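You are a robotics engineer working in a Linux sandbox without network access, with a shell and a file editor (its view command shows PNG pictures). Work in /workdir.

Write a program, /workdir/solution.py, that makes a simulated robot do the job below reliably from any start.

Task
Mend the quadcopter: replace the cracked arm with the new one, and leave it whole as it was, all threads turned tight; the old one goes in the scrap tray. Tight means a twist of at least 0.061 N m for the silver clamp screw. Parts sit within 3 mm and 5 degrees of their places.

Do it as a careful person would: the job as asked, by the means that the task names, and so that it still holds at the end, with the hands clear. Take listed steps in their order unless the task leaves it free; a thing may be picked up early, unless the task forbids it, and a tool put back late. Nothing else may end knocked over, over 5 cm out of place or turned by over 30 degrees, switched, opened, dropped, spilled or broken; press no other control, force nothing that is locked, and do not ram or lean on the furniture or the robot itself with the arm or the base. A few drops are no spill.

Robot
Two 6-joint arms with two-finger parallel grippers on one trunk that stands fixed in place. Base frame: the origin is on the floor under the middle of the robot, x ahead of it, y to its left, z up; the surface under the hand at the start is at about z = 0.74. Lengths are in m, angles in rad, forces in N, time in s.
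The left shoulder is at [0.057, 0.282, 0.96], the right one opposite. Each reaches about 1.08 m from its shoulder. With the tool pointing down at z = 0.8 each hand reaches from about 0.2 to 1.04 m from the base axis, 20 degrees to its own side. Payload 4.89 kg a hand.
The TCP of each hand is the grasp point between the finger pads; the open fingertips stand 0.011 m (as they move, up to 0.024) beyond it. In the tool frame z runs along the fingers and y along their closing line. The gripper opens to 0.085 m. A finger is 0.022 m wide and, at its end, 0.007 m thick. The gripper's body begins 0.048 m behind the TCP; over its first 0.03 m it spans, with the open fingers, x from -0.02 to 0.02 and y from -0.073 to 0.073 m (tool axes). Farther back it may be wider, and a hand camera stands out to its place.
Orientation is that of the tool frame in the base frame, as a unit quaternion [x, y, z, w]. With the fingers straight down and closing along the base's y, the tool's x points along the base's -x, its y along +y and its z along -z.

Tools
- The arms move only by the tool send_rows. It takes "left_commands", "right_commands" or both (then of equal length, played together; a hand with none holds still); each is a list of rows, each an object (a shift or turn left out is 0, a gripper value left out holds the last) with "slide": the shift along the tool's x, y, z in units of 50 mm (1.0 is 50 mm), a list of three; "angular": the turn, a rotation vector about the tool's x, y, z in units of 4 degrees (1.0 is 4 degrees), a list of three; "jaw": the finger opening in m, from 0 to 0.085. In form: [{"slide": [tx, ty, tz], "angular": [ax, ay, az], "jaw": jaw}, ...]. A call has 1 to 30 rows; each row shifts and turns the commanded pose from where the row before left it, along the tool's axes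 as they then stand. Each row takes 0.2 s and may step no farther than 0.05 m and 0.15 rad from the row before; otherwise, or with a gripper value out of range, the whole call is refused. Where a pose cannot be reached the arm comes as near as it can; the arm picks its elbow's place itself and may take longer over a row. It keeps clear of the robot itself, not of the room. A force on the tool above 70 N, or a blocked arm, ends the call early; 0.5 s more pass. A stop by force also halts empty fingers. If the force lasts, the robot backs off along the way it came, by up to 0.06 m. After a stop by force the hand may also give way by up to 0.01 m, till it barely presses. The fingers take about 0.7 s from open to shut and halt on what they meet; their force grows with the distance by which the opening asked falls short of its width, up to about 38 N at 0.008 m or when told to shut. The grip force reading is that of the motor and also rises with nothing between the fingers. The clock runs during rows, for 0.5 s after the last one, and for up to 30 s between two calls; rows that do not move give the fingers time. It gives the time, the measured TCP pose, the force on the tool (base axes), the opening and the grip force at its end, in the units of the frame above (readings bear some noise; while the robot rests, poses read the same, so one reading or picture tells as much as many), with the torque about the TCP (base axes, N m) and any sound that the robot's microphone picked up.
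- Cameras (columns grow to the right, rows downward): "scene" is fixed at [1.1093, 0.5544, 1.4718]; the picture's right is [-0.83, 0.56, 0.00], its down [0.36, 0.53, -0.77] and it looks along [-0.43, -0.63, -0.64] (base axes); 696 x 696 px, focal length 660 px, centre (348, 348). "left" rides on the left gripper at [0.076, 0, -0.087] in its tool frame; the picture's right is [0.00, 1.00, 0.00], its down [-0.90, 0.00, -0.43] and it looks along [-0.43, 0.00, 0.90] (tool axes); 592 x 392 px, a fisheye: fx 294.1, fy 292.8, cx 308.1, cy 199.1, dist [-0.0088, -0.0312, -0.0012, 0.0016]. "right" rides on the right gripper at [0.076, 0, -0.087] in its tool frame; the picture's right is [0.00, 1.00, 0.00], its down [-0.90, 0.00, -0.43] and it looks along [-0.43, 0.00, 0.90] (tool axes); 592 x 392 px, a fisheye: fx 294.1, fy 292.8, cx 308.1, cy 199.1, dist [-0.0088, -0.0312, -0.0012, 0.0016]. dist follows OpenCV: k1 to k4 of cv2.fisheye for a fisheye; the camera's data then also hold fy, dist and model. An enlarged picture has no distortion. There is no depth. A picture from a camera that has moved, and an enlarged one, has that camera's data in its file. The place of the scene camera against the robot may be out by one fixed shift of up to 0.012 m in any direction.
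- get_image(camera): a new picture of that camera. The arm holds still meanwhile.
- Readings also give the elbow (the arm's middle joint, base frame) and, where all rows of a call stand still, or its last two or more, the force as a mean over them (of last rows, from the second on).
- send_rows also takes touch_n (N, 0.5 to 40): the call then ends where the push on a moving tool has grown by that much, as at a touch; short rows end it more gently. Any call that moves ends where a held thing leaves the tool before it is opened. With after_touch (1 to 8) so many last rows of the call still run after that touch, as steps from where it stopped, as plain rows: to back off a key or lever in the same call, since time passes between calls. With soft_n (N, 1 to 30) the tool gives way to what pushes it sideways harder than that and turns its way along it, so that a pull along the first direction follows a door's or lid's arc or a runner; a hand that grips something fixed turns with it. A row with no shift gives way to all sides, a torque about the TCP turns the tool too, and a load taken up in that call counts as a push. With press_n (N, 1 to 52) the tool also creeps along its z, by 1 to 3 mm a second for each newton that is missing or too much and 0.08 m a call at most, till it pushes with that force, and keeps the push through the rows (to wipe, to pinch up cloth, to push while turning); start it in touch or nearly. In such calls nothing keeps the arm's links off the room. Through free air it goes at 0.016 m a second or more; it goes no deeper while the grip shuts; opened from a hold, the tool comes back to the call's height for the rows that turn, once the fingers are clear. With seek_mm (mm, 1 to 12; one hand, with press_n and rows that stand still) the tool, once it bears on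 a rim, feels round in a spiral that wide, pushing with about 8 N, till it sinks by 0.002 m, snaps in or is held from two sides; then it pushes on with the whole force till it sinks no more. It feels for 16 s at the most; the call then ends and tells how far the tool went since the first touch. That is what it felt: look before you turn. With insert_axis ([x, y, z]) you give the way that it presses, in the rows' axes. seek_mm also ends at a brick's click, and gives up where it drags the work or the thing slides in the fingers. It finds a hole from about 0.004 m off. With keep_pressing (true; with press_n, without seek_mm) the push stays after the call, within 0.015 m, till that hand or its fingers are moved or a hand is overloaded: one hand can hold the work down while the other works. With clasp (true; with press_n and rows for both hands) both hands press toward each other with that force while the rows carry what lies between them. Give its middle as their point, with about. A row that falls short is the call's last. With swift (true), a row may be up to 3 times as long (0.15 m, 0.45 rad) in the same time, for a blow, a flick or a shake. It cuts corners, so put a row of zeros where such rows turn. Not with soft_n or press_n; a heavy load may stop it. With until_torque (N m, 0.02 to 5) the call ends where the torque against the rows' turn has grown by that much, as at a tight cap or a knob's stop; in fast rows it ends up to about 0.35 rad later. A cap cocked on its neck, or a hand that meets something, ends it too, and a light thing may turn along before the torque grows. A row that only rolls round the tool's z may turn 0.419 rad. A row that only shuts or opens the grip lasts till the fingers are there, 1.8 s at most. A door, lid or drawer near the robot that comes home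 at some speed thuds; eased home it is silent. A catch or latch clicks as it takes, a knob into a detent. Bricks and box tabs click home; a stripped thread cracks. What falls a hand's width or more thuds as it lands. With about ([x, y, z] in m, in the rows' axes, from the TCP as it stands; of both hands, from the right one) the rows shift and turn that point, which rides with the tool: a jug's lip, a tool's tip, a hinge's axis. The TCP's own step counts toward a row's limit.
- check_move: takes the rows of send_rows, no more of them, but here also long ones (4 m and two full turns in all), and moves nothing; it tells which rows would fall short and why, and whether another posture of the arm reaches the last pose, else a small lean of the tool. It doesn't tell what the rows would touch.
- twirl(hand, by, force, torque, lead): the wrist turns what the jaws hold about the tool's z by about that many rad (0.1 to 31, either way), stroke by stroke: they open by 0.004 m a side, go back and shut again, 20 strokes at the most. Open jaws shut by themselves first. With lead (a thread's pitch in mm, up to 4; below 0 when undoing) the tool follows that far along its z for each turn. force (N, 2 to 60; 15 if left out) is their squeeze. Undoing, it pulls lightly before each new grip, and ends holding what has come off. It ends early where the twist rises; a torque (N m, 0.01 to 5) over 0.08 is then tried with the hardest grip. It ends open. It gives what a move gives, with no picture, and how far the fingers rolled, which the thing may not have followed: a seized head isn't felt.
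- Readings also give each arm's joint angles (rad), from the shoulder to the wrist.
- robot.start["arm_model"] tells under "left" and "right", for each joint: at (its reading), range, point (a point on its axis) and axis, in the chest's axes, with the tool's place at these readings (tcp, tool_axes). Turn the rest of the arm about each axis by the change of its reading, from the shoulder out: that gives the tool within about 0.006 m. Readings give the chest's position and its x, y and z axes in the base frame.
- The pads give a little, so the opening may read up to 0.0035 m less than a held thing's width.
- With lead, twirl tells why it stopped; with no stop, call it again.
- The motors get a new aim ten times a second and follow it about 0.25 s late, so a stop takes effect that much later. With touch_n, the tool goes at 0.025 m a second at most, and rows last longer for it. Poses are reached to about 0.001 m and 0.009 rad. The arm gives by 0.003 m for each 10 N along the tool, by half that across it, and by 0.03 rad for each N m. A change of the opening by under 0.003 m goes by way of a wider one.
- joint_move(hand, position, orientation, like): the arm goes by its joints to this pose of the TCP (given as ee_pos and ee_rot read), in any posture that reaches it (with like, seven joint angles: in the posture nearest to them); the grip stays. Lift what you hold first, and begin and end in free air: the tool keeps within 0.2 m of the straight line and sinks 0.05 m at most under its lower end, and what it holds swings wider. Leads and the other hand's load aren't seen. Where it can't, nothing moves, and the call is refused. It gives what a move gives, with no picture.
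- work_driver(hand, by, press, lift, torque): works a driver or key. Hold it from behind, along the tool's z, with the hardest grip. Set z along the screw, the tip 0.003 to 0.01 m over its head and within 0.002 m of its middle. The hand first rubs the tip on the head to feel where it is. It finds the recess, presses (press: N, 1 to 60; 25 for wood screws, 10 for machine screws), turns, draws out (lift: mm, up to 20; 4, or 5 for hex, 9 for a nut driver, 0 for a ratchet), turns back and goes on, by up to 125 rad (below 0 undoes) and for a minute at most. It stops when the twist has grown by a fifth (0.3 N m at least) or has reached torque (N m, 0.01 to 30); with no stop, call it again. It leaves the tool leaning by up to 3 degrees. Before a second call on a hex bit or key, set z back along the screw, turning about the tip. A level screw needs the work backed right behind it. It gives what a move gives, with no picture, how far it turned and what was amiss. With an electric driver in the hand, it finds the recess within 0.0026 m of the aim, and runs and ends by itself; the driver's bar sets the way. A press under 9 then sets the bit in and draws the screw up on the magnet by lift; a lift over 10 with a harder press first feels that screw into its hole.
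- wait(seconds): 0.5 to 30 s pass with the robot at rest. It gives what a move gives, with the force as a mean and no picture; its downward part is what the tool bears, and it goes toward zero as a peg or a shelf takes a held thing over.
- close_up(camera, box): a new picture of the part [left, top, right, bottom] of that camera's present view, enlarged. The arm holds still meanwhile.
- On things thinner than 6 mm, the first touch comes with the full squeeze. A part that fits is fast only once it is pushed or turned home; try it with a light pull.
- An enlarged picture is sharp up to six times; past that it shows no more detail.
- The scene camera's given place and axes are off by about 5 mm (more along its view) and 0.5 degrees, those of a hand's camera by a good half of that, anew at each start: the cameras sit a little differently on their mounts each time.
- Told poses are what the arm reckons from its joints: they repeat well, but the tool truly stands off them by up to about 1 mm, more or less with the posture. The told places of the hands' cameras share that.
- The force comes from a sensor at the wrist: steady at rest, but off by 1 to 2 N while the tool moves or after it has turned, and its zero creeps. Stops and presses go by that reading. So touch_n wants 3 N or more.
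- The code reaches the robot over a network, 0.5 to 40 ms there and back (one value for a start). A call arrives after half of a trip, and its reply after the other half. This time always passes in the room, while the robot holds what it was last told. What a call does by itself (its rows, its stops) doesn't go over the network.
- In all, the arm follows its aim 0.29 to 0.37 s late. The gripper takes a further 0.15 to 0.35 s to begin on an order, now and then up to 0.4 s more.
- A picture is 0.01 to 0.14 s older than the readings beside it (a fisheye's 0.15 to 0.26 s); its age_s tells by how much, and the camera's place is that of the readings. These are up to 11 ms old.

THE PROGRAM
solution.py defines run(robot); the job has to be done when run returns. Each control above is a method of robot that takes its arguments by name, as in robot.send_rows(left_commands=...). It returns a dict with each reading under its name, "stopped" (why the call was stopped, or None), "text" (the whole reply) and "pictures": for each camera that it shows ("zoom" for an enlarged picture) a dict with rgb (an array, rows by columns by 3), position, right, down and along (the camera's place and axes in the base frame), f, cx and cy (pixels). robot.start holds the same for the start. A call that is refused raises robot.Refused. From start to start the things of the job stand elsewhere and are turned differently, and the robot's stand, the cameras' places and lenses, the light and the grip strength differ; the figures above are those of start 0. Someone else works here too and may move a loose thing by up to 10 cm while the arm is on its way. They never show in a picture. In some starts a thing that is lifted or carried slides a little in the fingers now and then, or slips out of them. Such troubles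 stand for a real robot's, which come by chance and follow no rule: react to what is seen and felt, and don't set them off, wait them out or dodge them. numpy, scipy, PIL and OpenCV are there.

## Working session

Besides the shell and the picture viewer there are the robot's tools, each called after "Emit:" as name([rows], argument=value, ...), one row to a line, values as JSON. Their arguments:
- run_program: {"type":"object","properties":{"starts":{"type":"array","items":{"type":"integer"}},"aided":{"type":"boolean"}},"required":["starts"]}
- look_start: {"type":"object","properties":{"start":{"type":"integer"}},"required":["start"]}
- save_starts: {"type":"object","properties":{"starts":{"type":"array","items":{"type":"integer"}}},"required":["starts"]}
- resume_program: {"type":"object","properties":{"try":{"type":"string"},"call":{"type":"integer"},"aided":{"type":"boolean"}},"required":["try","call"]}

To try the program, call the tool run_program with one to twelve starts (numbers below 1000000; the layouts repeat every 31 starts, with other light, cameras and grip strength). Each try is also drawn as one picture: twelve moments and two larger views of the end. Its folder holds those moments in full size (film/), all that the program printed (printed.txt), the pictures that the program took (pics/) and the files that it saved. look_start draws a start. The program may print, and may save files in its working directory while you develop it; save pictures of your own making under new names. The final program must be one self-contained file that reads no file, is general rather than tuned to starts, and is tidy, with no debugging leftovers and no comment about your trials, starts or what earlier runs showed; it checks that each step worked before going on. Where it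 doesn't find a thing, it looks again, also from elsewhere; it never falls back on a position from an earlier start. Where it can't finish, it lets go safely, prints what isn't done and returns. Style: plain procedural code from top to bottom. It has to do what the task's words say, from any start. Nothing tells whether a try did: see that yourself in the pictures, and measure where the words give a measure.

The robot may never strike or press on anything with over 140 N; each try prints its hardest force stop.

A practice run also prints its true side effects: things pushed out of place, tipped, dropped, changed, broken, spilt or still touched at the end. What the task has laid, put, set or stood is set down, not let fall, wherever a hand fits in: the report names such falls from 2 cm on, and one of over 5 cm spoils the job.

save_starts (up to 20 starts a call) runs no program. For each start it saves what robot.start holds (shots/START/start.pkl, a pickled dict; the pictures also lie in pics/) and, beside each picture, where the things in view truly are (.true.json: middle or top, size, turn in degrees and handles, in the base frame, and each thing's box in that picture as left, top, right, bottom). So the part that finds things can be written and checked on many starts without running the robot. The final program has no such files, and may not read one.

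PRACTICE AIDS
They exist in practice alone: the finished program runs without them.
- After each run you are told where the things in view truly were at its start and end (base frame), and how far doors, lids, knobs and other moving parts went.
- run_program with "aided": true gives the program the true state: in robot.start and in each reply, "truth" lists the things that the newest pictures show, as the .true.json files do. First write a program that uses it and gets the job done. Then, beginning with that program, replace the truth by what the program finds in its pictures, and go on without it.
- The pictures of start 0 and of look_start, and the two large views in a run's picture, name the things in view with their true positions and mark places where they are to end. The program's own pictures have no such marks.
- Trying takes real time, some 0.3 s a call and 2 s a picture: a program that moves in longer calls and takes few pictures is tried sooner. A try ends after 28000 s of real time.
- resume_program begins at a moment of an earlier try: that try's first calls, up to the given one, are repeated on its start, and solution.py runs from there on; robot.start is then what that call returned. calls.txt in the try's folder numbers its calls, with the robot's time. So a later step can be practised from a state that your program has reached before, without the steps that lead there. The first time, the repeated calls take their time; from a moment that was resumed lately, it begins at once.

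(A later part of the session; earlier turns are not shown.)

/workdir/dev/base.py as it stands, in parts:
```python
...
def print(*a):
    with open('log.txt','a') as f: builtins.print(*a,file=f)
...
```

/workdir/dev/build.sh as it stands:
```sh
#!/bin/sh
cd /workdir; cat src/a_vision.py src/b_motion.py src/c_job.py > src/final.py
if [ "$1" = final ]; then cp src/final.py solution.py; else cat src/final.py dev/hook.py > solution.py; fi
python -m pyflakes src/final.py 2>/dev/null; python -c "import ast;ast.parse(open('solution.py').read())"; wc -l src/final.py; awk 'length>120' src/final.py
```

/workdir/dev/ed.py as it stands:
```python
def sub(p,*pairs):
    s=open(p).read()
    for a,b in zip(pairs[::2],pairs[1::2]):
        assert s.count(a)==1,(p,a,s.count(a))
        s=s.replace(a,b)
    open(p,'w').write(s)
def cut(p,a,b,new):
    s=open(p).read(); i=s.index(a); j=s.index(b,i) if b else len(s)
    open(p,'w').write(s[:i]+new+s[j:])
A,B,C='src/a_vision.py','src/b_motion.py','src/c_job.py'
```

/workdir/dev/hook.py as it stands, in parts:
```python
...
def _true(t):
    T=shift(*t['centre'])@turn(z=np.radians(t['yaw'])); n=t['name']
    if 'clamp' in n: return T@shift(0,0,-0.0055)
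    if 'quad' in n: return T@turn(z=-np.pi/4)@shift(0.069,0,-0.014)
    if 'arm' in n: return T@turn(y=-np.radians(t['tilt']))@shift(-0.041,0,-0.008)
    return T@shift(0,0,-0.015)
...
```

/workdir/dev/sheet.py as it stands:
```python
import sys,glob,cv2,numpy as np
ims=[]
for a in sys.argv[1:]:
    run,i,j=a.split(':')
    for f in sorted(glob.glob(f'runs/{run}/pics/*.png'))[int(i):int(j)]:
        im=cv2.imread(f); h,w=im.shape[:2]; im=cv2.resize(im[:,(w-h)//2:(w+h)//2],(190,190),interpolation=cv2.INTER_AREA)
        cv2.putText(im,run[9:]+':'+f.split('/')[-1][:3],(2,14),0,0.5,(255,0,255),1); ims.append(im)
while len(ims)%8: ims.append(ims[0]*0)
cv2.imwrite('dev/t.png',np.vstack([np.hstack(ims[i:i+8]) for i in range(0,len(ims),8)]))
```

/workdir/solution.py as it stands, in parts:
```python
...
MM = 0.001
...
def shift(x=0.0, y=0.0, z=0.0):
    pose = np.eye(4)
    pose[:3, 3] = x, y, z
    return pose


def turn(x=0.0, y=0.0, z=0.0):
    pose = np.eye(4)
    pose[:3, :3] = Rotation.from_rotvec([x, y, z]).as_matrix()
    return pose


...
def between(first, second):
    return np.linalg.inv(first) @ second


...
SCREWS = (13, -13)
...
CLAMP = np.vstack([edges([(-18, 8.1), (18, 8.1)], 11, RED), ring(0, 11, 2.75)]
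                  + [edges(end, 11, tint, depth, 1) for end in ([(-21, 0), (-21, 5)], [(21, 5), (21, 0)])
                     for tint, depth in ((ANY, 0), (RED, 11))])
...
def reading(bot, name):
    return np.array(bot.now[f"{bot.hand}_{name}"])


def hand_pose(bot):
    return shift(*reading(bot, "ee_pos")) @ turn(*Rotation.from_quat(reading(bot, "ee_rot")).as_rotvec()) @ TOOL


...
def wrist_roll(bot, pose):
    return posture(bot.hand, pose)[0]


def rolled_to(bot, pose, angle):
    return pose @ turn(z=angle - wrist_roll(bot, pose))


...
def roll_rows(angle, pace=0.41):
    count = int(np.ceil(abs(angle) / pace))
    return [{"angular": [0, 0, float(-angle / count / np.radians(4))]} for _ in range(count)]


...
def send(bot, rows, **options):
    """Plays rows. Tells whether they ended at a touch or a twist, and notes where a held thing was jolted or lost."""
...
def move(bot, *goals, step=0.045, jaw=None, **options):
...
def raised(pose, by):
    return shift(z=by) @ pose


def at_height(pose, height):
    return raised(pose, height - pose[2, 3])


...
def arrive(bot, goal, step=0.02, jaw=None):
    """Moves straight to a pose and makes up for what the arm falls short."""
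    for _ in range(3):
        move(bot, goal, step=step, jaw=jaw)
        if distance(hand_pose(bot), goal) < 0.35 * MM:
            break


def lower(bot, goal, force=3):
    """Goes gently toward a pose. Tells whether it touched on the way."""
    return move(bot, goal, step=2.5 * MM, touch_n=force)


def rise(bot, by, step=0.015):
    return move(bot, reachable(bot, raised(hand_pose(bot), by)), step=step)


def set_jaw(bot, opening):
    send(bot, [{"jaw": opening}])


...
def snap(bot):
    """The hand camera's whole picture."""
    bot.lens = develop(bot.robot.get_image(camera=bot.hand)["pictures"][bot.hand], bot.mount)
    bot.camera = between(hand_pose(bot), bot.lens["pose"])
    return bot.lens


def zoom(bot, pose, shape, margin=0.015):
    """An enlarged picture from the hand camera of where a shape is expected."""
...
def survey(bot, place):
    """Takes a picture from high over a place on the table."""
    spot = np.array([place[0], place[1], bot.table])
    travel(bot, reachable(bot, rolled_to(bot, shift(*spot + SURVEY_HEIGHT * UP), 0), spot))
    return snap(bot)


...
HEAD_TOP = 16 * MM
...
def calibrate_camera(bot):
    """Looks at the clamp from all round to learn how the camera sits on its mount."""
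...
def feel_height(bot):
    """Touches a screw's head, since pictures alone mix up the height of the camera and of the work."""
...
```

```bash
cd /workdir && cat > dev/exp12.py <<'E'

def run(robot):
    bot = SimpleNamespace(robot=robot, now=robot.start, hand="left", mount=np.eye(4), table=0.74, seat=None, near=None, filled_tray=None, jolts=0)
    def truth(name,cams=('left','scene')):
        for c in cams:
            t=[t for t in robot.get_image(camera=c)['truth'] if name in t['name']]
            if t: return t
        return []
    yaws=lambda:[t['yaw'] for t in truth('screw')]
    said=lambda:[l[:260] for l in bot.now['text'].split('\n') if not l.startswith(('left','right','chest','clock'))]
    set_jaw(bot,0.06); snap(bot)
    bot.seat=_true(truth('red arm clamp')[0])
    calibrate_camera(bot); feel_height(bot); print('yaws',yaws())
    survey(bot,DRIVER); d=truth('driver')[0]
    grip=shift(*d['centre'][:2],0.868)@turn(z=np.radians(d['yaw']))
    grip=min((grip@turn(z=k*np.pi/3) for k in range(6)),key=lambda g:abs(wrist_roll(bot,g)))
    move(bot,raised(grip,0.07),jaw=0.05); arrive(bot,raised(grip,0.05)); lower(bot,grip); set_jaw(bot,0.0)
    print('handle',reading(bot,'width'),reading(bot,'finger_force'))
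    tip=between(hand_pose(bot),shift(*d['centre'][:2],0.744))[:3,3]
    rise(bot,0.09,step=0.008); print(truth('driver'),hand_pose(bot)[:3,3])
    for x in SCREWS:
        over=rolled_to(bot,bot.seat@shift(x*MM,0,HEAD_TOP+0.005),0)@shift(*-tip)
        move(bot,at_height(over,hand_pose(bot)[2,3]),step=0.02); arrive(bot,over,step=0.008)
        for torque in (0.061,0.08,0.11,0.15):
            bot.now=robot.work_driver(hand='left',by=1.0,press=6,lift=5,torque=torque)
            print(x,torque,yaws(),np.round(reading(bot,'ft_torque'),2),round(hand_pose(bot)[2,3]-over[2,3],4),said())
            rise(bot,0.01,step=0.004); arrive(bot,over,step=0.008)
        rise(bot,0.03)
E
dev/build.sh; (echo "DRIVER=(0.703,0.325)"; cat dev/exp12.py) >> solution.py
```

```text
1218 src/final.py
```

Emit:
resume_program(try="023_start71", call=377, aided=true)

```text
start 71: the program crashed; ended at 832 s after 39 calls; force stops 3, the hardest at 86 N; side effects: ra driver is still touched; picture: runs/037_start71/film.png
truly, at the start (base frame, m): new arm middle [0.635, -0.092, 0.761], turned 142.0 degrees; red arm clamp middle [0.644, 0.071, 0.769], turned -135.0 degrees; silver clamp screw middle [0.653, 0.08, 0.766], turned -90.0 degrees; silver clamp screw middle [0.635, 0.062, 0.766], turned -90.0 degrees; cracked arm middle [0.615, 0.042, 0.772], turned -135.0 degrees; scrap tray top [0.767, -0.132, 0.744], turned -89.0 degrees; yellow hex driver middle [0.703, 0.325, 0.815], turned -90.0 degrees; long-range quadcopter middle [0.693, 0.12, 0.778], turned -90.0 degrees; scrap tray middle [0.767, -0.132, 0.755], turned -89.0 degrees
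truly, at the end (base frame, m): new arm middle [0.615, 0.043, 0.772], turned -135.0 degrees; red arm clamp middle [0.644, 0.072, 0.769], turned -135.0 degrees; silver clamp screw middle [0.654, 0.081, 0.766], turned 41.0 degrees; silver clamp screw middle [0.635, 0.063, 0.766], turned 76.0 degrees; cracked arm middle [0.754, -0.134, 0.756], turned -89.0 degrees; scrap tray top [0.767, -0.132, 0.744], turned -89.0 degrees; yellow hex driver middle [0.638, 0.06, 0.851], turned -147.0 degrees; long-range quadcopter middle [0.693, 0.12, 0.778], turned -90.0 degrees; scrap tray middle [0.767, -0.132, 0.755], turned -89.0 degrees; leaflet middle [0.954, 0.12, 0.873], turned -88.0 degrees
yaws [41.0, 75.0]
handle 0.0229 19.7
[{'name': 'yellow hex driver', 'centre': [0.703, 0.325, 0.875], 'size': [0.026, 0.023, 0.143], 'yaw': -90.0, 'tilt': 1, 'foot_top_z': [0.803, 0.947]}] [0.7032 0.3247 0.9583]
13 0.061 [41.0, 76.0] [ 0.41 -0.46 -0.02] 0.0312 ['stops so far: 2, the hardest at 85 N', 'turned: 0.0', 'stopped: the bit has found no recess']
Traceback (most recent call last):
  File "solution.py", line 1317, in run
    rise(bot,0.01,step=0.004); arrive(bot,over,step=0.008)
                               ~~~~~~^^^^^^^^^^^^^^^^^^^^^
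  File "solution.py", line 459, in arrive
    move(bot, goal, step=step, jaw=jaw)
    ~~~~^^^^^^^^^^^^^^^^^^^^^^^^^^^^^^^
  File "solution.py", line 435, in move
    touched = send(bot, rows + REST, **options)
  File "solution.py", line 420, in send
    raise RuntimeError(f"the hand met something ({why})")
RuntimeError: the hand met something (stopped in row 3 (left hand): the force on the tool passed its limit at 86 N (the readings are from after the stop); the commanded pose is now the measured one)
```

```bash
cd /workdir && python - <<'E'
import sys; sys.path.insert(0,'dev')
from ed import *
sub('dev/exp12.py','0.868)','0.85)','raised(grip,0.07),jaw=0.05); arrive(bot,raised(grip,0.05))','raised(grip,0.09),jaw=0.05); arrive(bot,raised(grip,0.07))',
"""    tip=between(hand_pose(bot),shift(*d['centre'][:2],0.744))[:3,3]
    rise(bot,0.09,step=0.008); print(truth('driver'),hand_pose(bot)[:3,3])
    for x in SCREWS:
""","""    rise(bot,0.12,step=0.005); print(truth('driver'),hand_pose(bot)[:3,3])
    for x in SCREWS:
        d=truth('driver')[0]; tip=between(hand_pose(bot),shift(*d['centre'][:2],d['foot_top_z'][0]))[:3,3]; print('tip',tip,d['tilt'])
""",
"move(bot,at_height(over,hand_pose(bot)[2,3]),step=0.02); arrive(bot,over,step=0.008)","move(bot,at_height(over,hand_pose(bot)[2,3]),step=0.02); print('touch',lower(bot,over)); snap(bot); zoom(bot,bot.seat,CLAMP)",
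"rise(bot,0.01,step=0.004); arrive(bot,over,step=0.008)","zoom(bot,bot.seat,CLAMP); rise(bot,0.01,step=0.004); lower(bot,over)")
E
dev/build.sh; (echo "DRIVER=(0.703,0.325)"; cat dev/exp12.py) >> solution.py
```

```text
1218 src/final.py
```

Emit:
resume_program(try="023_start71", call=377, aided=true)

```text
start 71: the program ran to its end; ended at 902 s after 81 calls; force stops 0; side effects: ra driver is still touched; picture: runs/038_start71/film.png
truly, at the start (base frame, m): new arm middle [0.635, -0.092, 0.761], turned 142.0 degrees; red arm clamp middle [0.644, 0.071, 0.769], turned -135.0 degrees; silver clamp screw middle [0.653, 0.08, 0.766], turned -90.0 degrees; silver clamp screw middle [0.635, 0.062, 0.766], turned -90.0 degrees; cracked arm middle [0.615, 0.042, 0.772], turned -135.0 degrees; scrap tray top [0.767, -0.132, 0.744], turned -89.0 degrees; yellow hex driver middle [0.703, 0.325, 0.815], turned -90.0 degrees; long-range quadcopter middle [0.693, 0.12, 0.778], turned -90.0 degrees; scrap tray middle [0.767, -0.132, 0.755], turned -89.0 degrees
truly, at the end (base frame, m): new arm middle [0.615, 0.043, 0.772], turned -135.0 degrees; red arm clamp middle [0.644, 0.072, 0.769], turned -135.0 degrees; silver clamp screw middle [0.653, 0.081, 0.766], turned 11.0 degrees; silver clamp screw middle [0.634, 0.063, 0.766], turned 45.0 degrees; cracked arm middle [0.754, -0.134, 0.756], turned -89.0 degrees; scrap tray top [0.767, -0.132, 0.744], turned -89.0 degrees; yellow hex driver middle [0.653, 0.081, 0.888], turned -144.0 degrees; long-range quadcopter middle [0.693, 0.12, 0.778], turned -91.0 degrees; scrap tray middle [0.767, -0.132, 0.755], turned -89.0 degrees; leaflet middle [0.954, 0.12, 0.873], turned -88.0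 degrees
yaws [41.0, 75.0]
handle 0.0229 19.8
[{'name': 'yellow hex driver', 'centre': [0.703, 0.325, 0.935], 'size': [0.026, 0.023, 0.143], 'yaw': -90.0, 'tilt': 0, 'foot_top_z': [0.864, 1.007]}] [0.7029 0.3244 0.9695]
tip [ 0.00033139  0.00026636 -0.1055009 ] 0
touch False
13 0.061 [41.0, 67.0] [ 0.07 -0.11  0.02] -0.0074 ['turned: 0.035', 'stopped: the twist has grown']
13 0.08 [41.0, 59.0] [ 0.05  0.02 -0.01] -0.0073 ['turned: 0.035', 'stopped: the twist has grown']
13 0.11 [40.0, 53.0] [ 0.06 -0.08  0.02] -0.0074 ['turned: 0.035', 'stopped: the twist has grown']
13 0.15 [40.0, 45.0] [0.08 0.01 0.03] -0.0074 ['turned: 0.262', 'stopped: the twist has grown']
tip [-0.0002901   0.00094448 -0.10870218] 0
touch False
-13 0.061 [33.0, 45.0] [ 0.27 -0.24 -0.02] -0.0076 ['turned: 0.262', 'stopped: the twist has grown']
-13 0.08 [25.0, 45.0] [0.03 0.   0.01] -0.0077 ['turned: 0.262', 'stopped: the twist has grown']
-13 0.11 [19.0, 45.0] [ 0.02 -0.01  0.  ] -0.0077 ['turned: 0.262', 'stopped: the twist has grown']
-13 0.15 [11.0, 45.0] [ 0.   -0.09  0.02] -0.0079 ['turned: 0.262', 'stopped: the twist has grown']
```

```bash
cd /workdir && python - <<'E'
import sys; sys.path.insert(0,'dev')
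from ed import *
cut('dev/exp12.py',"        for torque in",None,"""        y0=yaws(); bot.now=robot.work_driver(hand='left',by=1.0,press=6,lift=5,torque=0.03); print(x,y0,yaws(),said())
        def twist():
            T=[]
            for _ in range(3): bot.now=robot.wait(seconds=0.5); T.append(reading(bot,'ft_torque')[2])
            return np.mean(T)
        pick=int(np.argmax(np.abs(np.subtract(y0,yaws()))))
        for name,step,n in (('out',0.15,7),('in',-0.09,16)):
            out=[]
            for k in range(n):
                send(bot,roll_rows(step,0.05)); t0=reading(bot,'ft_torque')[2]; out.append(f'{yaws()[pick]:.0f}:{t0:.2f}/{twist():.3f}')
            print(name,' '.join(out))
        send(bot,roll_rows(0.1,0.05)); rise(bot,0.04,step=0.004)
""")
E
dev/build.sh; (echo "DRIVER=(0.703,0.325)"; cat dev/exp12.py) >> solution.py
```

```text
1218 src/final.py
```

Emit:
resume_program(try="023_start71", call=377, aided=true)

```text
start 71: the program ran to its end; ended at 1022 s after 281 calls; force stops 0; side effects: ra driver is still touched; picture: runs/039_start71/film.png
truly, at the start (base frame, m): new arm middle [0.635, -0.092, 0.761], turned 142.0 degrees; red arm clamp middle [0.644, 0.071, 0.769], turned -135.0 degrees; silver clamp screw middle [0.653, 0.08, 0.766], turned -90.0 degrees; silver clamp screw middle [0.635, 0.062, 0.766], turned -90.0 degrees; cracked arm middle [0.615, 0.042, 0.772], turned -135.0 degrees; scrap tray top [0.767, -0.132, 0.744], turned -89.0 degrees; yellow hex driver middle [0.703, 0.325, 0.815], turned -90.0 degrees; long-range quadcopter middle [0.693, 0.12, 0.778], turned -90.0 degrees; scrap tray middle [0.767, -0.132, 0.755], turned -89.0 degrees
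truly, at the end (base frame, m): new arm middle [0.615, 0.043, 0.772], turned -135.0 degrees; red arm clamp middle [0.644, 0.072, 0.769], turned -136.0 degrees; silver clamp screw middle [0.653, 0.081, 0.766], turned 41.0 degrees; silver clamp screw middle [0.635, 0.063, 0.766], turned 55.0 degrees; cracked arm middle [0.754, -0.134, 0.756], turned -89.0 degrees; scrap tray top [0.767, -0.132, 0.744], turned -89.0 degrees; yellow hex driver middle [0.655, 0.079, 0.889], turned -90.0 degrees; long-range quadcopter middle [0.693, 0.12, 0.778], turned -90.0 degrees; scrap tray middle [0.767, -0.132, 0.755], turned -89.0 degrees; leaflet middle [0.954, 0.12, 0.873], turned -88.0 degrees
yaws [41.0, 75.0]
handle 0.0229 19.7
[{'name': 'yellow hex driver', 'centre': [0.703, 0.325, 0.935], 'size': [0.026, 0.023, 0.143], 'yaw': -90.0, 'tilt': 0, 'foot_top_z': [0.863, 1.007]}] [0.703  0.3241 0.9695]
tip [ 0.00065735  0.00072307 -0.10649932] 0
touch False
13 [41.0, 75.0] [41.0, 71.0] ['turned: 0.0', 'stopped: the twist has grown']
out 71:0.01/0.010 71:0.00/-0.007 74:-0.13/-0.080 83:-0.10/-0.060 92:-0.03/-0.023 101:-0.01/0.007 110:0.00/0.013
in 110:0.00/0.010 110:0.01/0.013 110:0.01/-0.007 110:0.01/0.003 108:0.03/0.023 103:0.02/0.010 99:0.05/0.030 94:0.07/0.050 89:0.12/0.083 84:0.11/0.063 79:0.16/0.103 74:0.19/0.123 69:0.20/0.137 65:0.24/0.177 60:0.27/0.220 55:0.33/0.243
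tip [ 0.00047864  0.00113972 -0.10589373] 0
touch False
-13 [41.0, 55.0] [41.0, 55.0] ['turned: 0.0', 'stopped: the bit has found no recess']
out 41:0.02/0.023 41:0.02/0.030 41:0.00/0.020 41:0.01/0.020 41:0.02/0.030 41:0.03/0.027 41:0.01/0.040
in 41:0.05/0.030 41:0.05/0.043 41:0.05/0.030 41:0.05/0.043 41:0.03/0.023 41:0.04/0.027 41:0.06/0.023 41:0.03/0.023 41:0.05/0.023 41:0.05/0.023 41:0.02/0.013 41:0.04/0.020 41:0.03/0.017 41:0.02/0.017 41:0.03/0.000 41:0.04/0.027
```

```bash
cd /workdir && dev/build.sh final && cmp solution.py dev/final_035.py && echo same
```

```text
1218 src/final.py
same
```

Emit:
run_program(starts=[2012,2013,2014,2015,2016,2017,2018,2019,2020,2021,2022,2023])

```text
start 2012: the program ran to its end; ended at 609 s after 312 calls; force stops 0; side effects: none; picture: runs/040_start2012/film.png
truly, at the start (base frame, m): new arm middle [0.703, 0.002, 0.761], turned -1.0 degrees; red arm clamp middle [0.859, 0.09, 0.769], turned 180.0 degrees; silver clamp screw middle [0.872, 0.09, 0.766], turned -135.0 degrees; silver clamp screw middle [0.846, 0.09, 0.766], turned -135.0 degrees; cracked arm middle [0.818, 0.09, 0.772], turned 180.0 degrees; scrap tray top [0.796, -0.154, 0.744], turned -142.0 degrees; scrap tray middle [0.796, -0.154, 0.755], turned -142.0 degrees
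truly, at the end (base frame, m): new arm middle [0.819, 0.091, 0.772], turned 179.0 degrees; red arm clamp middle [0.86, 0.091, 0.769], turned 179.0 degrees; silver clamp screw middle [0.872, 0.09, 0.766], turned 4.0 degrees; silver clamp screw middle [0.846, 0.091, 0.766], turned 0.0 degrees; cracked arm middle [0.786, -0.144, 0.756], turned 38.0 degrees; scrap tray top [0.796, -0.154, 0.744], turned -142.0 degrees; long-range quadcopter middle [0.928, 0.09, 0.778], turned -136.0 degrees; yellow hex driver middle [1.081, 0.227, 0.815], turned -135.0 degrees; scrap tray middle [0.796, -0.154, 0.755], turned -142.0 degrees; leaflet middle [1.064, -0.14, 0.873], turned -134.0 degrees
The new arm is fitted, both screws are tight and the cracked arm lies in the tray.

start 2013: the program ran to its end; ended at 473 s after 214 calls; force stops 0; side effects: none; picture: runs/040_start2013/film.png
truly, at the start (base frame, m): new arm middle [0.57, -0.118, 0.761], turned -7.0 degrees; red arm clamp middle [0.789, 0.019, 0.769], turned 180.0 degrees; silver clamp screw middle [0.802, 0.019, 0.766], turned -135.0 degrees; silver clamp screw middle [0.776, 0.019, 0.766], turned -135.0 degrees; cracked arm middle [0.748, 0.019, 0.772], turned 180.0 degrees; scrap tray top [0.731, -0.22, 0.744], turned -132.0 degrees; scrap tray middle [0.731, -0.22, 0.755], turned -132.0 degrees; long-range quadcopter middle [0.858, 0.019, 0.778], turned -135.0 degrees; yellow hex driver middle [1.01, 0.157, 0.815], turned -135.0 degrees
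truly, at the end (base frame, m): new arm middle [0.748, 0.019, 0.772], turned 180.0 degrees; red arm clamp middle [0.789, 0.02, 0.769], turned 180.0 degrees; silver clamp screw middle [0.802, 0.019, 0.766], turned 0.0 degrees; silver clamp screw middle [0.776, 0.02, 0.766], turned -1.0 degrees; cracked arm middle [0.73, -0.221, 0.765], turned 48.0 degrees; scrap tray top [0.731, -0.22, 0.744], turned -132.0 degrees; long-range quadcopter middle [0.858, 0.019, 0.778], turned -135.0 degrees; yellow hex driver middle [1.01, 0.157, 0.815], turned -135.0 degrees; scrap tray middle [0.731, -0.22, 0.755], turned -132.0 degrees; leaflet middle [1.041, -0.177, 0.873], turned -133.0 degrees
The new arm is fitted, both screws are tight and the cracked arm lies in the tray.

start 2014: the program ran to its end; ended at 458 s after 213 calls; force stops 0; side effects: none; picture: runs/040_start2014/film.png
truly, at the start (base frame, m): new arm middle [0.685, -0.014, 0.761], turned 71.0 degrees; red arm clamp middle [0.859, 0.09, 0.769], turned 180.0 degrees; silver clamp screw middle [0.872, 0.09, 0.766], turned -135.0 degrees; silver clamp screw middle [0.846, 0.09, 0.766], turned -135.0 degrees; cracked arm middle [0.818, 0.09, 0.772], turned 180.0 degrees; scrap tray top [0.757, -0.17, 0.744], turned -128.0 degrees; scrap tray middle [0.757, -0.17, 0.755], turned -128.0 degrees
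truly, at the end (base frame, m): new arm middle [0.819, 0.092, 0.772], turned 179.0 degrees; red arm clamp middle [0.86, 0.091, 0.769], turned 179.0 degrees; silver clamp screw middle [0.873, 0.091, 0.766], turned 0.0 degrees; silver clamp screw middle [0.847, 0.091, 0.766], turned -10.0 degrees; cracked arm middle [0.756, -0.171, 0.765], turned 52.0 degrees; scrap tray top [0.757, -0.17, 0.744], turned -128.0 degrees; long-range quadcopter middle [0.929, 0.09, 0.778], turned -136.0 degrees; yellow hex driver middle [1.081, 0.227, 0.815], turned -135.0 degrees; scrap tray middle [0.757, -0.17, 0.755], turned -128.0 degrees; leaflet middle [1.093, -0.134, 0.873], turned -136.0 degrees
The new arm is fitted, both screws are tight and the cracked arm lies in the tray.

start 2015: the program ran to its end; ended at 535 s after 258 calls; force stops 0; side effects: none; picture: runs/040_start2015/film.png
truly, at the start (base frame, m): new arm middle [0.625, 0.044, 0.761], turned -56.0 degrees; red arm clamp middle [0.824, 0.054, 0.769], turned 180.0 degrees; silver clamp screw middle [0.837, 0.054, 0.766], turned -135.0 degrees; silver clamp screw middle [0.811, 0.054, 0.766], turned -135.0 degrees; cracked arm middle [0.783, 0.054, 0.772], turned 180.0 degrees; scrap tray top [0.725, -0.176, 0.744], turned -160.0 degrees; scrap tray middle [0.725, -0.176, 0.755], turned -160.0 degrees
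truly, at the end (base frame, m): new arm middle [0.783, 0.053, 0.772], turned -179.0 degrees; red arm clamp middle [0.824, 0.054, 0.769], turned -179.0 degrees; silver clamp screw middle [0.837, 0.054, 0.766], turned 12.0 degrees; silver clamp screw middle [0.811, 0.054, 0.766], turned 7.0 degrees; cracked arm middle [0.722, -0.177, 0.765], turned 20.0 degrees; scrap tray top [0.725, -0.176, 0.744], turned -160.0 degrees; long-range quadcopter middle [0.893, 0.054, 0.778], turned -135.0 degrees; yellow hex driver middle [1.045, 0.192, 0.815], turned -135.0 degrees; scrap tray middle [0.725, -0.176, 0.755], turned -160.0 degrees; leaflet middle [1.068, -0.144, 0.873], turned -134.0 degrees
The new arm is fitted, both screws are tight and the cracked arm lies in the tray.

start 2016: the program ran to its end; ended at 469 s after 210 calls; force stops 0; side effects: none; picture: runs/040_start2016/film.png
truly, at the start (base frame, m): new arm middle [0.668, -0.058, 0.761], turned 40.0 degrees; red arm clamp middle [0.859, 0.09, 0.769], turned 180.0 degrees; silver clamp screw middle [0.872, 0.09, 0.766], turned -135.0 degrees; silver clamp screw middle [0.846, 0.09, 0.766], turned -135.0 degrees; cracked arm middle [0.818, 0.09, 0.772], turned 180.0 degrees; scrap tray top [0.805, -0.21, 0.744], turned 163.0 degrees; scrap tray middle [0.805, -0.21, 0.755], turned 163.0 degrees
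truly, at the end (base frame, m): new arm middle [0.818, 0.088, 0.772], turned -179.0 degrees; red arm clamp middle [0.859, 0.088, 0.769], turned -179.0 degrees; silver clamp screw middle [0.872, 0.089, 0.766], turned -3.0 degrees; silver clamp screw middle [0.846, 0.088, 0.766], turned 21.0 degrees; cracked arm middle [0.798, -0.207, 0.765], turned -14.0 degrees; scrap tray top [0.805, -0.21, 0.744], turned 163.0 degrees; long-range quadcopter middle [0.928, 0.09, 0.778], turned -134.0 degrees; yellow hex driver middle [1.081, 0.227, 0.815], turned -135.0 degrees; leaflet middle [1.142, -0.074, 0.873], turned -135.0 degrees; scrap tray middle [0.805, -0.21, 0.755], turned 163.0 degrees
The new arm is fitted, both screws are tight and the cracked arm lies in the tray.

start 2017: the program ran to its end; ended at 471 s after 213 calls; force stops 0; side effects: none; picture: runs/040_start2017/film.png
truly, at the start (base frame, m): new arm middle [0.732, -0.048, 0.766], turned -134.0 degrees; red arm clamp middle [0.859, 0.09, 0.769], turned 180.0 degrees; silver clamp screw middle [0.872, 0.09, 0.766], turned -135.0 degrees; silver clamp screw middle [0.846, 0.09, 0.766], turned -135.0 degrees; cracked arm middle [0.818, 0.09, 0.772], turned 180.0 degrees; scrap tray top [0.762, -0.162, 0.744], turned -136.0 degrees; scrap tray middle [0.762, -0.162, 0.755], turned -136.0 degrees
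truly, at the end (base frame, m): new arm middle [0.818, 0.09, 0.772], turned 179.0 degrees; red arm clamp middle [0.86, 0.089, 0.769], turned 179.0 degrees; silver clamp screw middle [0.872, 0.089, 0.766], turned 4.0 degrees; silver clamp screw middle [0.846, 0.09, 0.766], turned 0.0 degrees; cracked arm middle [0.759, -0.163, 0.765], turned 44.0 degrees; scrap tray top [0.762, -0.162, 0.744], turned -136.0 degrees; long-range quadcopter middle [0.928, 0.089, 0.778], turned -135.0 degrees; yellow hex driver middle [1.081, 0.227, 0.815], turned -135.0 degrees; scrap tray middle [0.762, -0.162, 0.755], turned -136.0 degrees; leaflet middle [1.071, -0.132, 0.873], turned -135.0 degrees
The new arm is fitted, both screws are tight and the cracked arm lies in the tray.

start 2018: the program ran to its end; ended at 469 s after 214 calls; force stops 0; side effects: none; picture: runs/040_start2018/film.png
truly, at the start (base frame, m): new arm middle [0.603, -0.125, 0.761], turned 72.0 degrees; red arm clamp middle [0.859, 0.019, 0.769], turned 180.0 degrees; silver clamp screw middle [0.872, 0.019, 0.766], turned -135.0 degrees; silver clamp screw middle [0.846, 0.019, 0.766], turned -135.0 degrees; cracked arm middle [0.818, 0.019, 0.772], turned 180.0 degrees; scrap tray top [0.796, -0.206, 0.744], turned -130.0 degrees; scrap tray middle [0.796, -0.206, 0.755], turned -130.0 degrees
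truly, at the end (base frame, m): new arm middle [0.819, 0.021, 0.772], turned 178.0 degrees; red arm clamp middle [0.86, 0.02, 0.769], turned 178.0 degrees; silver clamp screw middle [0.873, 0.02, 0.766], turned -7.0 degrees; silver clamp screw middle [0.847, 0.02, 0.766], turned -8.0 degrees; cracked arm middle [0.795, -0.208, 0.765], turned 49.0 degrees; scrap tray top [0.796, -0.206, 0.744], turned -130.0 degrees; long-range quadcopter middle [0.929, 0.019, 0.778], turned -136.0 degrees; yellow hex driver middle [1.08, 0.157, 0.815], turned -135.0 degrees; scrap tray middle [0.796, -0.206, 0.755], turned -130.0 degrees; leaflet middle [1.083, -0.185, 0.873], turned -135.0 degrees
The new arm is fitted, both screws are tight and the cracked arm lies in the tray.

start 2019: the program ran to its end; ended at 473 s after 214 calls; force stops 0; side effects: none; picture: runs/040_start2019/film.png
truly, at the start (base frame, m): new arm middle [0.684, -0.041, 0.761], turned 3.0 degrees; red arm clamp middle [0.859, 0.09, 0.769], turned 180.0 degrees; silver clamp screw middle [0.872, 0.09, 0.766], turned -135.0 degrees; silver clamp screw middle [0.846, 0.09, 0.766], turned -135.0 degrees; cracked arm middle [0.818, 0.09, 0.772], turned 180.0 degrees; scrap tray top [0.776, -0.145, 0.744], turned -139.0 degrees; scrap tray middle [0.776, -0.145, 0.755], turned -139.0 degrees
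truly, at the end (base frame, m): new arm middle [0.819, 0.09, 0.772], turned -180.0 degrees; red arm clamp middle [0.86, 0.09, 0.769], turned -180.0 degrees; silver clamp screw middle [0.873, 0.089, 0.766], turned 4.0 degrees; silver clamp screw middle [0.847, 0.089, 0.766], turned 7.0 degrees; cracked arm middle [0.774, -0.148, 0.765], turned 41.0 degrees; scrap tray top [0.776, -0.145, 0.744], turned -139.0 degrees; long-range quadcopter middle [0.929, 0.089, 0.778], turned -135.0 degrees; yellow hex driver middle [1.081, 0.227, 0.815], turned -135.0 degrees; scrap tray middle [0.776, -0.145, 0.755], turned -139.0 degrees; leaflet middle [1.097, -0.134, 0.873], turned -133.0 degrees
The new arm is fitted, both screws are tight and the cracked arm lies in the tray.

start 2020: the program ran to its end; ended at 473 s after 214 calls; force stops 0; side effects: none; picture: runs/040_start2020/film.png
truly, at the start (base frame, m): new arm middle [0.638, -0.054, 0.761], turned -176.0 degrees; red arm clamp middle [0.859, 0.019, 0.769], turned 180.0 degrees; cracked arm middle [0.818, 0.019, 0.772], turned 180.0 degrees; scrap tray top [0.771, -0.216, 0.744], turned -151.0 degrees; scrap tray middle [0.771, -0.216, 0.755], turned -151.0 degrees
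truly, at the end (base frame, m): new arm middle [0.819, 0.021, 0.772], turned 179.0 degrees; red arm clamp middle [0.86, 0.02, 0.769], turned 179.0 degrees; silver clamp screw middle [0.872, 0.02, 0.766], turned 5.0 degrees; silver clamp screw middle [0.846, 0.02, 0.766], turned -1.0 degrees; cracked arm middle [0.765, -0.22, 0.765], turned 29.0 degrees; scrap tray top [0.771, -0.216, 0.744], turned -151.0 degrees; long-range quadcopter middle [0.928, 0.019, 0.778], turned -136.0 degrees; yellow hex driver middle [1.08, 0.157, 0.815], turned -135.0 degrees; scrap tray middle [0.771, -0.216, 0.755], turned -151.0 degrees; leaflet middle [1.133, -0.148, 0.873], turned -131.0 degrees
The new arm is fitted, both screws are tight and the cracked arm lies in the tray.

start 2021: the program ran to its end; ended at 472 s after 214 calls; force stops 0; side effects: none; picture: runs/040_start2021/film.png
truly, at the start (base frame, m): new arm middle [0.638, 0.006, 0.761], turned -51.0 degrees; red arm clamp middle [0.895, 0.125, 0.769], turned 180.0 degrees; silver clamp screw middle [0.908, 0.125, 0.766], turned -135.0 degrees; silver clamp screw middle [0.882, 0.125, 0.766], turned -135.0 degrees; cracked arm middle [0.854, 0.125, 0.772], turned 180.0 degrees; scrap tray top [0.777, -0.119, 0.744], turned -121.0 degrees; scrap tray middle [0.777, -0.119, 0.755], turned -121.0 degrees
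truly, at the end (base frame, m): new arm middle [0.854, 0.125, 0.772], turned 179.0 degrees; red arm clamp middle [0.895, 0.124, 0.769], turned 179.0 degrees; silver clamp screw middle [0.908, 0.125, 0.766], turned 5.0 degrees; silver clamp screw middle [0.882, 0.125, 0.766], turned -4.0 degrees; cracked arm middle [0.777, -0.121, 0.765], turned 59.0 degrees; scrap tray top [0.777, -0.119, 0.744], turned -121.0 degrees; long-range quadcopter middle [0.964, 0.125, 0.778], turned -135.0 degrees; yellow hex driver middle [1.116, 0.263, 0.815], turned -135.0 degrees; scrap tray middle [0.777, -0.119, 0.755], turned -121.0 degrees; leaflet middle [1.148, -0.077, 0.873], turned -133.0 degrees
The new arm is fitted, both screws are tight and the cracked arm lies in the tray.

start 2022: the program ran to its end; ended at 499 s after 227 calls; force stops 0; side effects: none; picture: runs/040_start2022/film.png
truly, at the start (base frame, m): new arm middle [0.623, -0.002, 0.761], turned -114.0 degrees; red arm clamp middle [0.824, 0.054, 0.769], turned 180.0 degrees; silver clamp screw middle [0.837, 0.054, 0.766], turned -135.0 degrees; silver clamp screw middle [0.811, 0.054, 0.766], turned -135.0 degrees; cracked arm middle [0.783, 0.054, 0.772], turned 180.0 degrees; scrap tray top [0.76, -0.175, 0.744], turned 26.0 degrees; scrap tray middle [0.76, -0.175, 0.755], turned 26.0 degrees
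truly, at the end (base frame, m): new arm middle [0.784, 0.055, 0.772], turned 179.0 degrees; red arm clamp middle [0.825, 0.055, 0.769], turned 179.0 degrees; silver clamp screw middle [0.837, 0.054, 0.766], turned 6.0 degrees; silver clamp screw middle [0.811, 0.055, 0.766], turned 12.0 degrees; cracked arm middle [0.757, -0.177, 0.765], turned 25.0 degrees; scrap tray top [0.76, -0.175, 0.744], turned 26.0 degrees; long-range quadcopter middle [0.893, 0.054, 0.778], turned -135.0 degrees; yellow hex driver middle [1.045, 0.192, 0.815], turned -135.0 degrees; scrap tray middle [0.76, -0.175, 0.755], turned 26.0 degrees; leaflet middle [1.034, -0.191, 0.873], turned -137.0 degrees
The new arm is fitted, both screws are tight and the cracked arm lies in the tray.

start 2023: the program ran to its end; ended at 481 s after 224 calls; force stops 0; side effects: none; picture: runs/040_start2023/film.png
truly, at the start (base frame, m): new arm middle [0.629, -0.016, 0.761], turned 120.0 degrees; red arm clamp middle [0.824, 0.054, 0.769], turned 180.0 degrees; silver clamp screw middle [0.837, 0.054, 0.766], turned -135.0 degrees; silver clamp screw middle [0.811, 0.054, 0.766], turned -135.0 degrees; cracked arm middle [0.783, 0.054, 0.772], turned 180.0 degrees; scrap tray top [0.793, -0.19, 0.744], turned -135.0 degrees; scrap tray middle [0.793, -0.19, 0.755], turned -135.0 degrees; leaflet middle [1.036, -0.192, 0.873], turned -136.0 degrees
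truly, at the end (base frame, m): new arm middle [0.783, 0.056, 0.772], turned 179.0 degrees; red arm clamp middle [0.824, 0.055, 0.769], turned 179.0 degrees; silver clamp screw middle [0.837, 0.055, 0.766], turned 11.0 degrees; silver clamp screw middle [0.811, 0.056, 0.766], turned 6.0 degrees; cracked arm middle [0.79, -0.193, 0.765], turned 47.0 degrees; scrap tray top [0.793, -0.19, 0.744], turned -135.0 degrees; long-range quadcopter middle [0.893, 0.054, 0.778], turned -136.0 degrees; yellow hex driver middle [1.045, 0.192, 0.815], turned -135.0 degrees; scrap tray middle [0.793, -0.19, 0.755], turned -135.0 degrees; leaflet middle [1.036, -0.192, 0.873], turned -136.0 degrees
The new arm is fitted, both screws are tight and the cracked arm lies in the tray.
```

```bash
cd /workdir; for d in runs/040_*; do echo -n "${d#runs/040_start}:$(ls $d/pics/*.png | wc -l) "; done; echo; python dev/sheet.py 040_start2012:15:87; cp dev/t.png dev/t1.png; python dev/sheet.py 040_start2015:15:55 040_start2022:14:46 040_start2023:12:44
```

```text
2012:69 2013:41 2014:42 2015:47 2016:42 2017:43 2018:42 2019:43 2020:43 2021:42 2022:43 2023:44 
```

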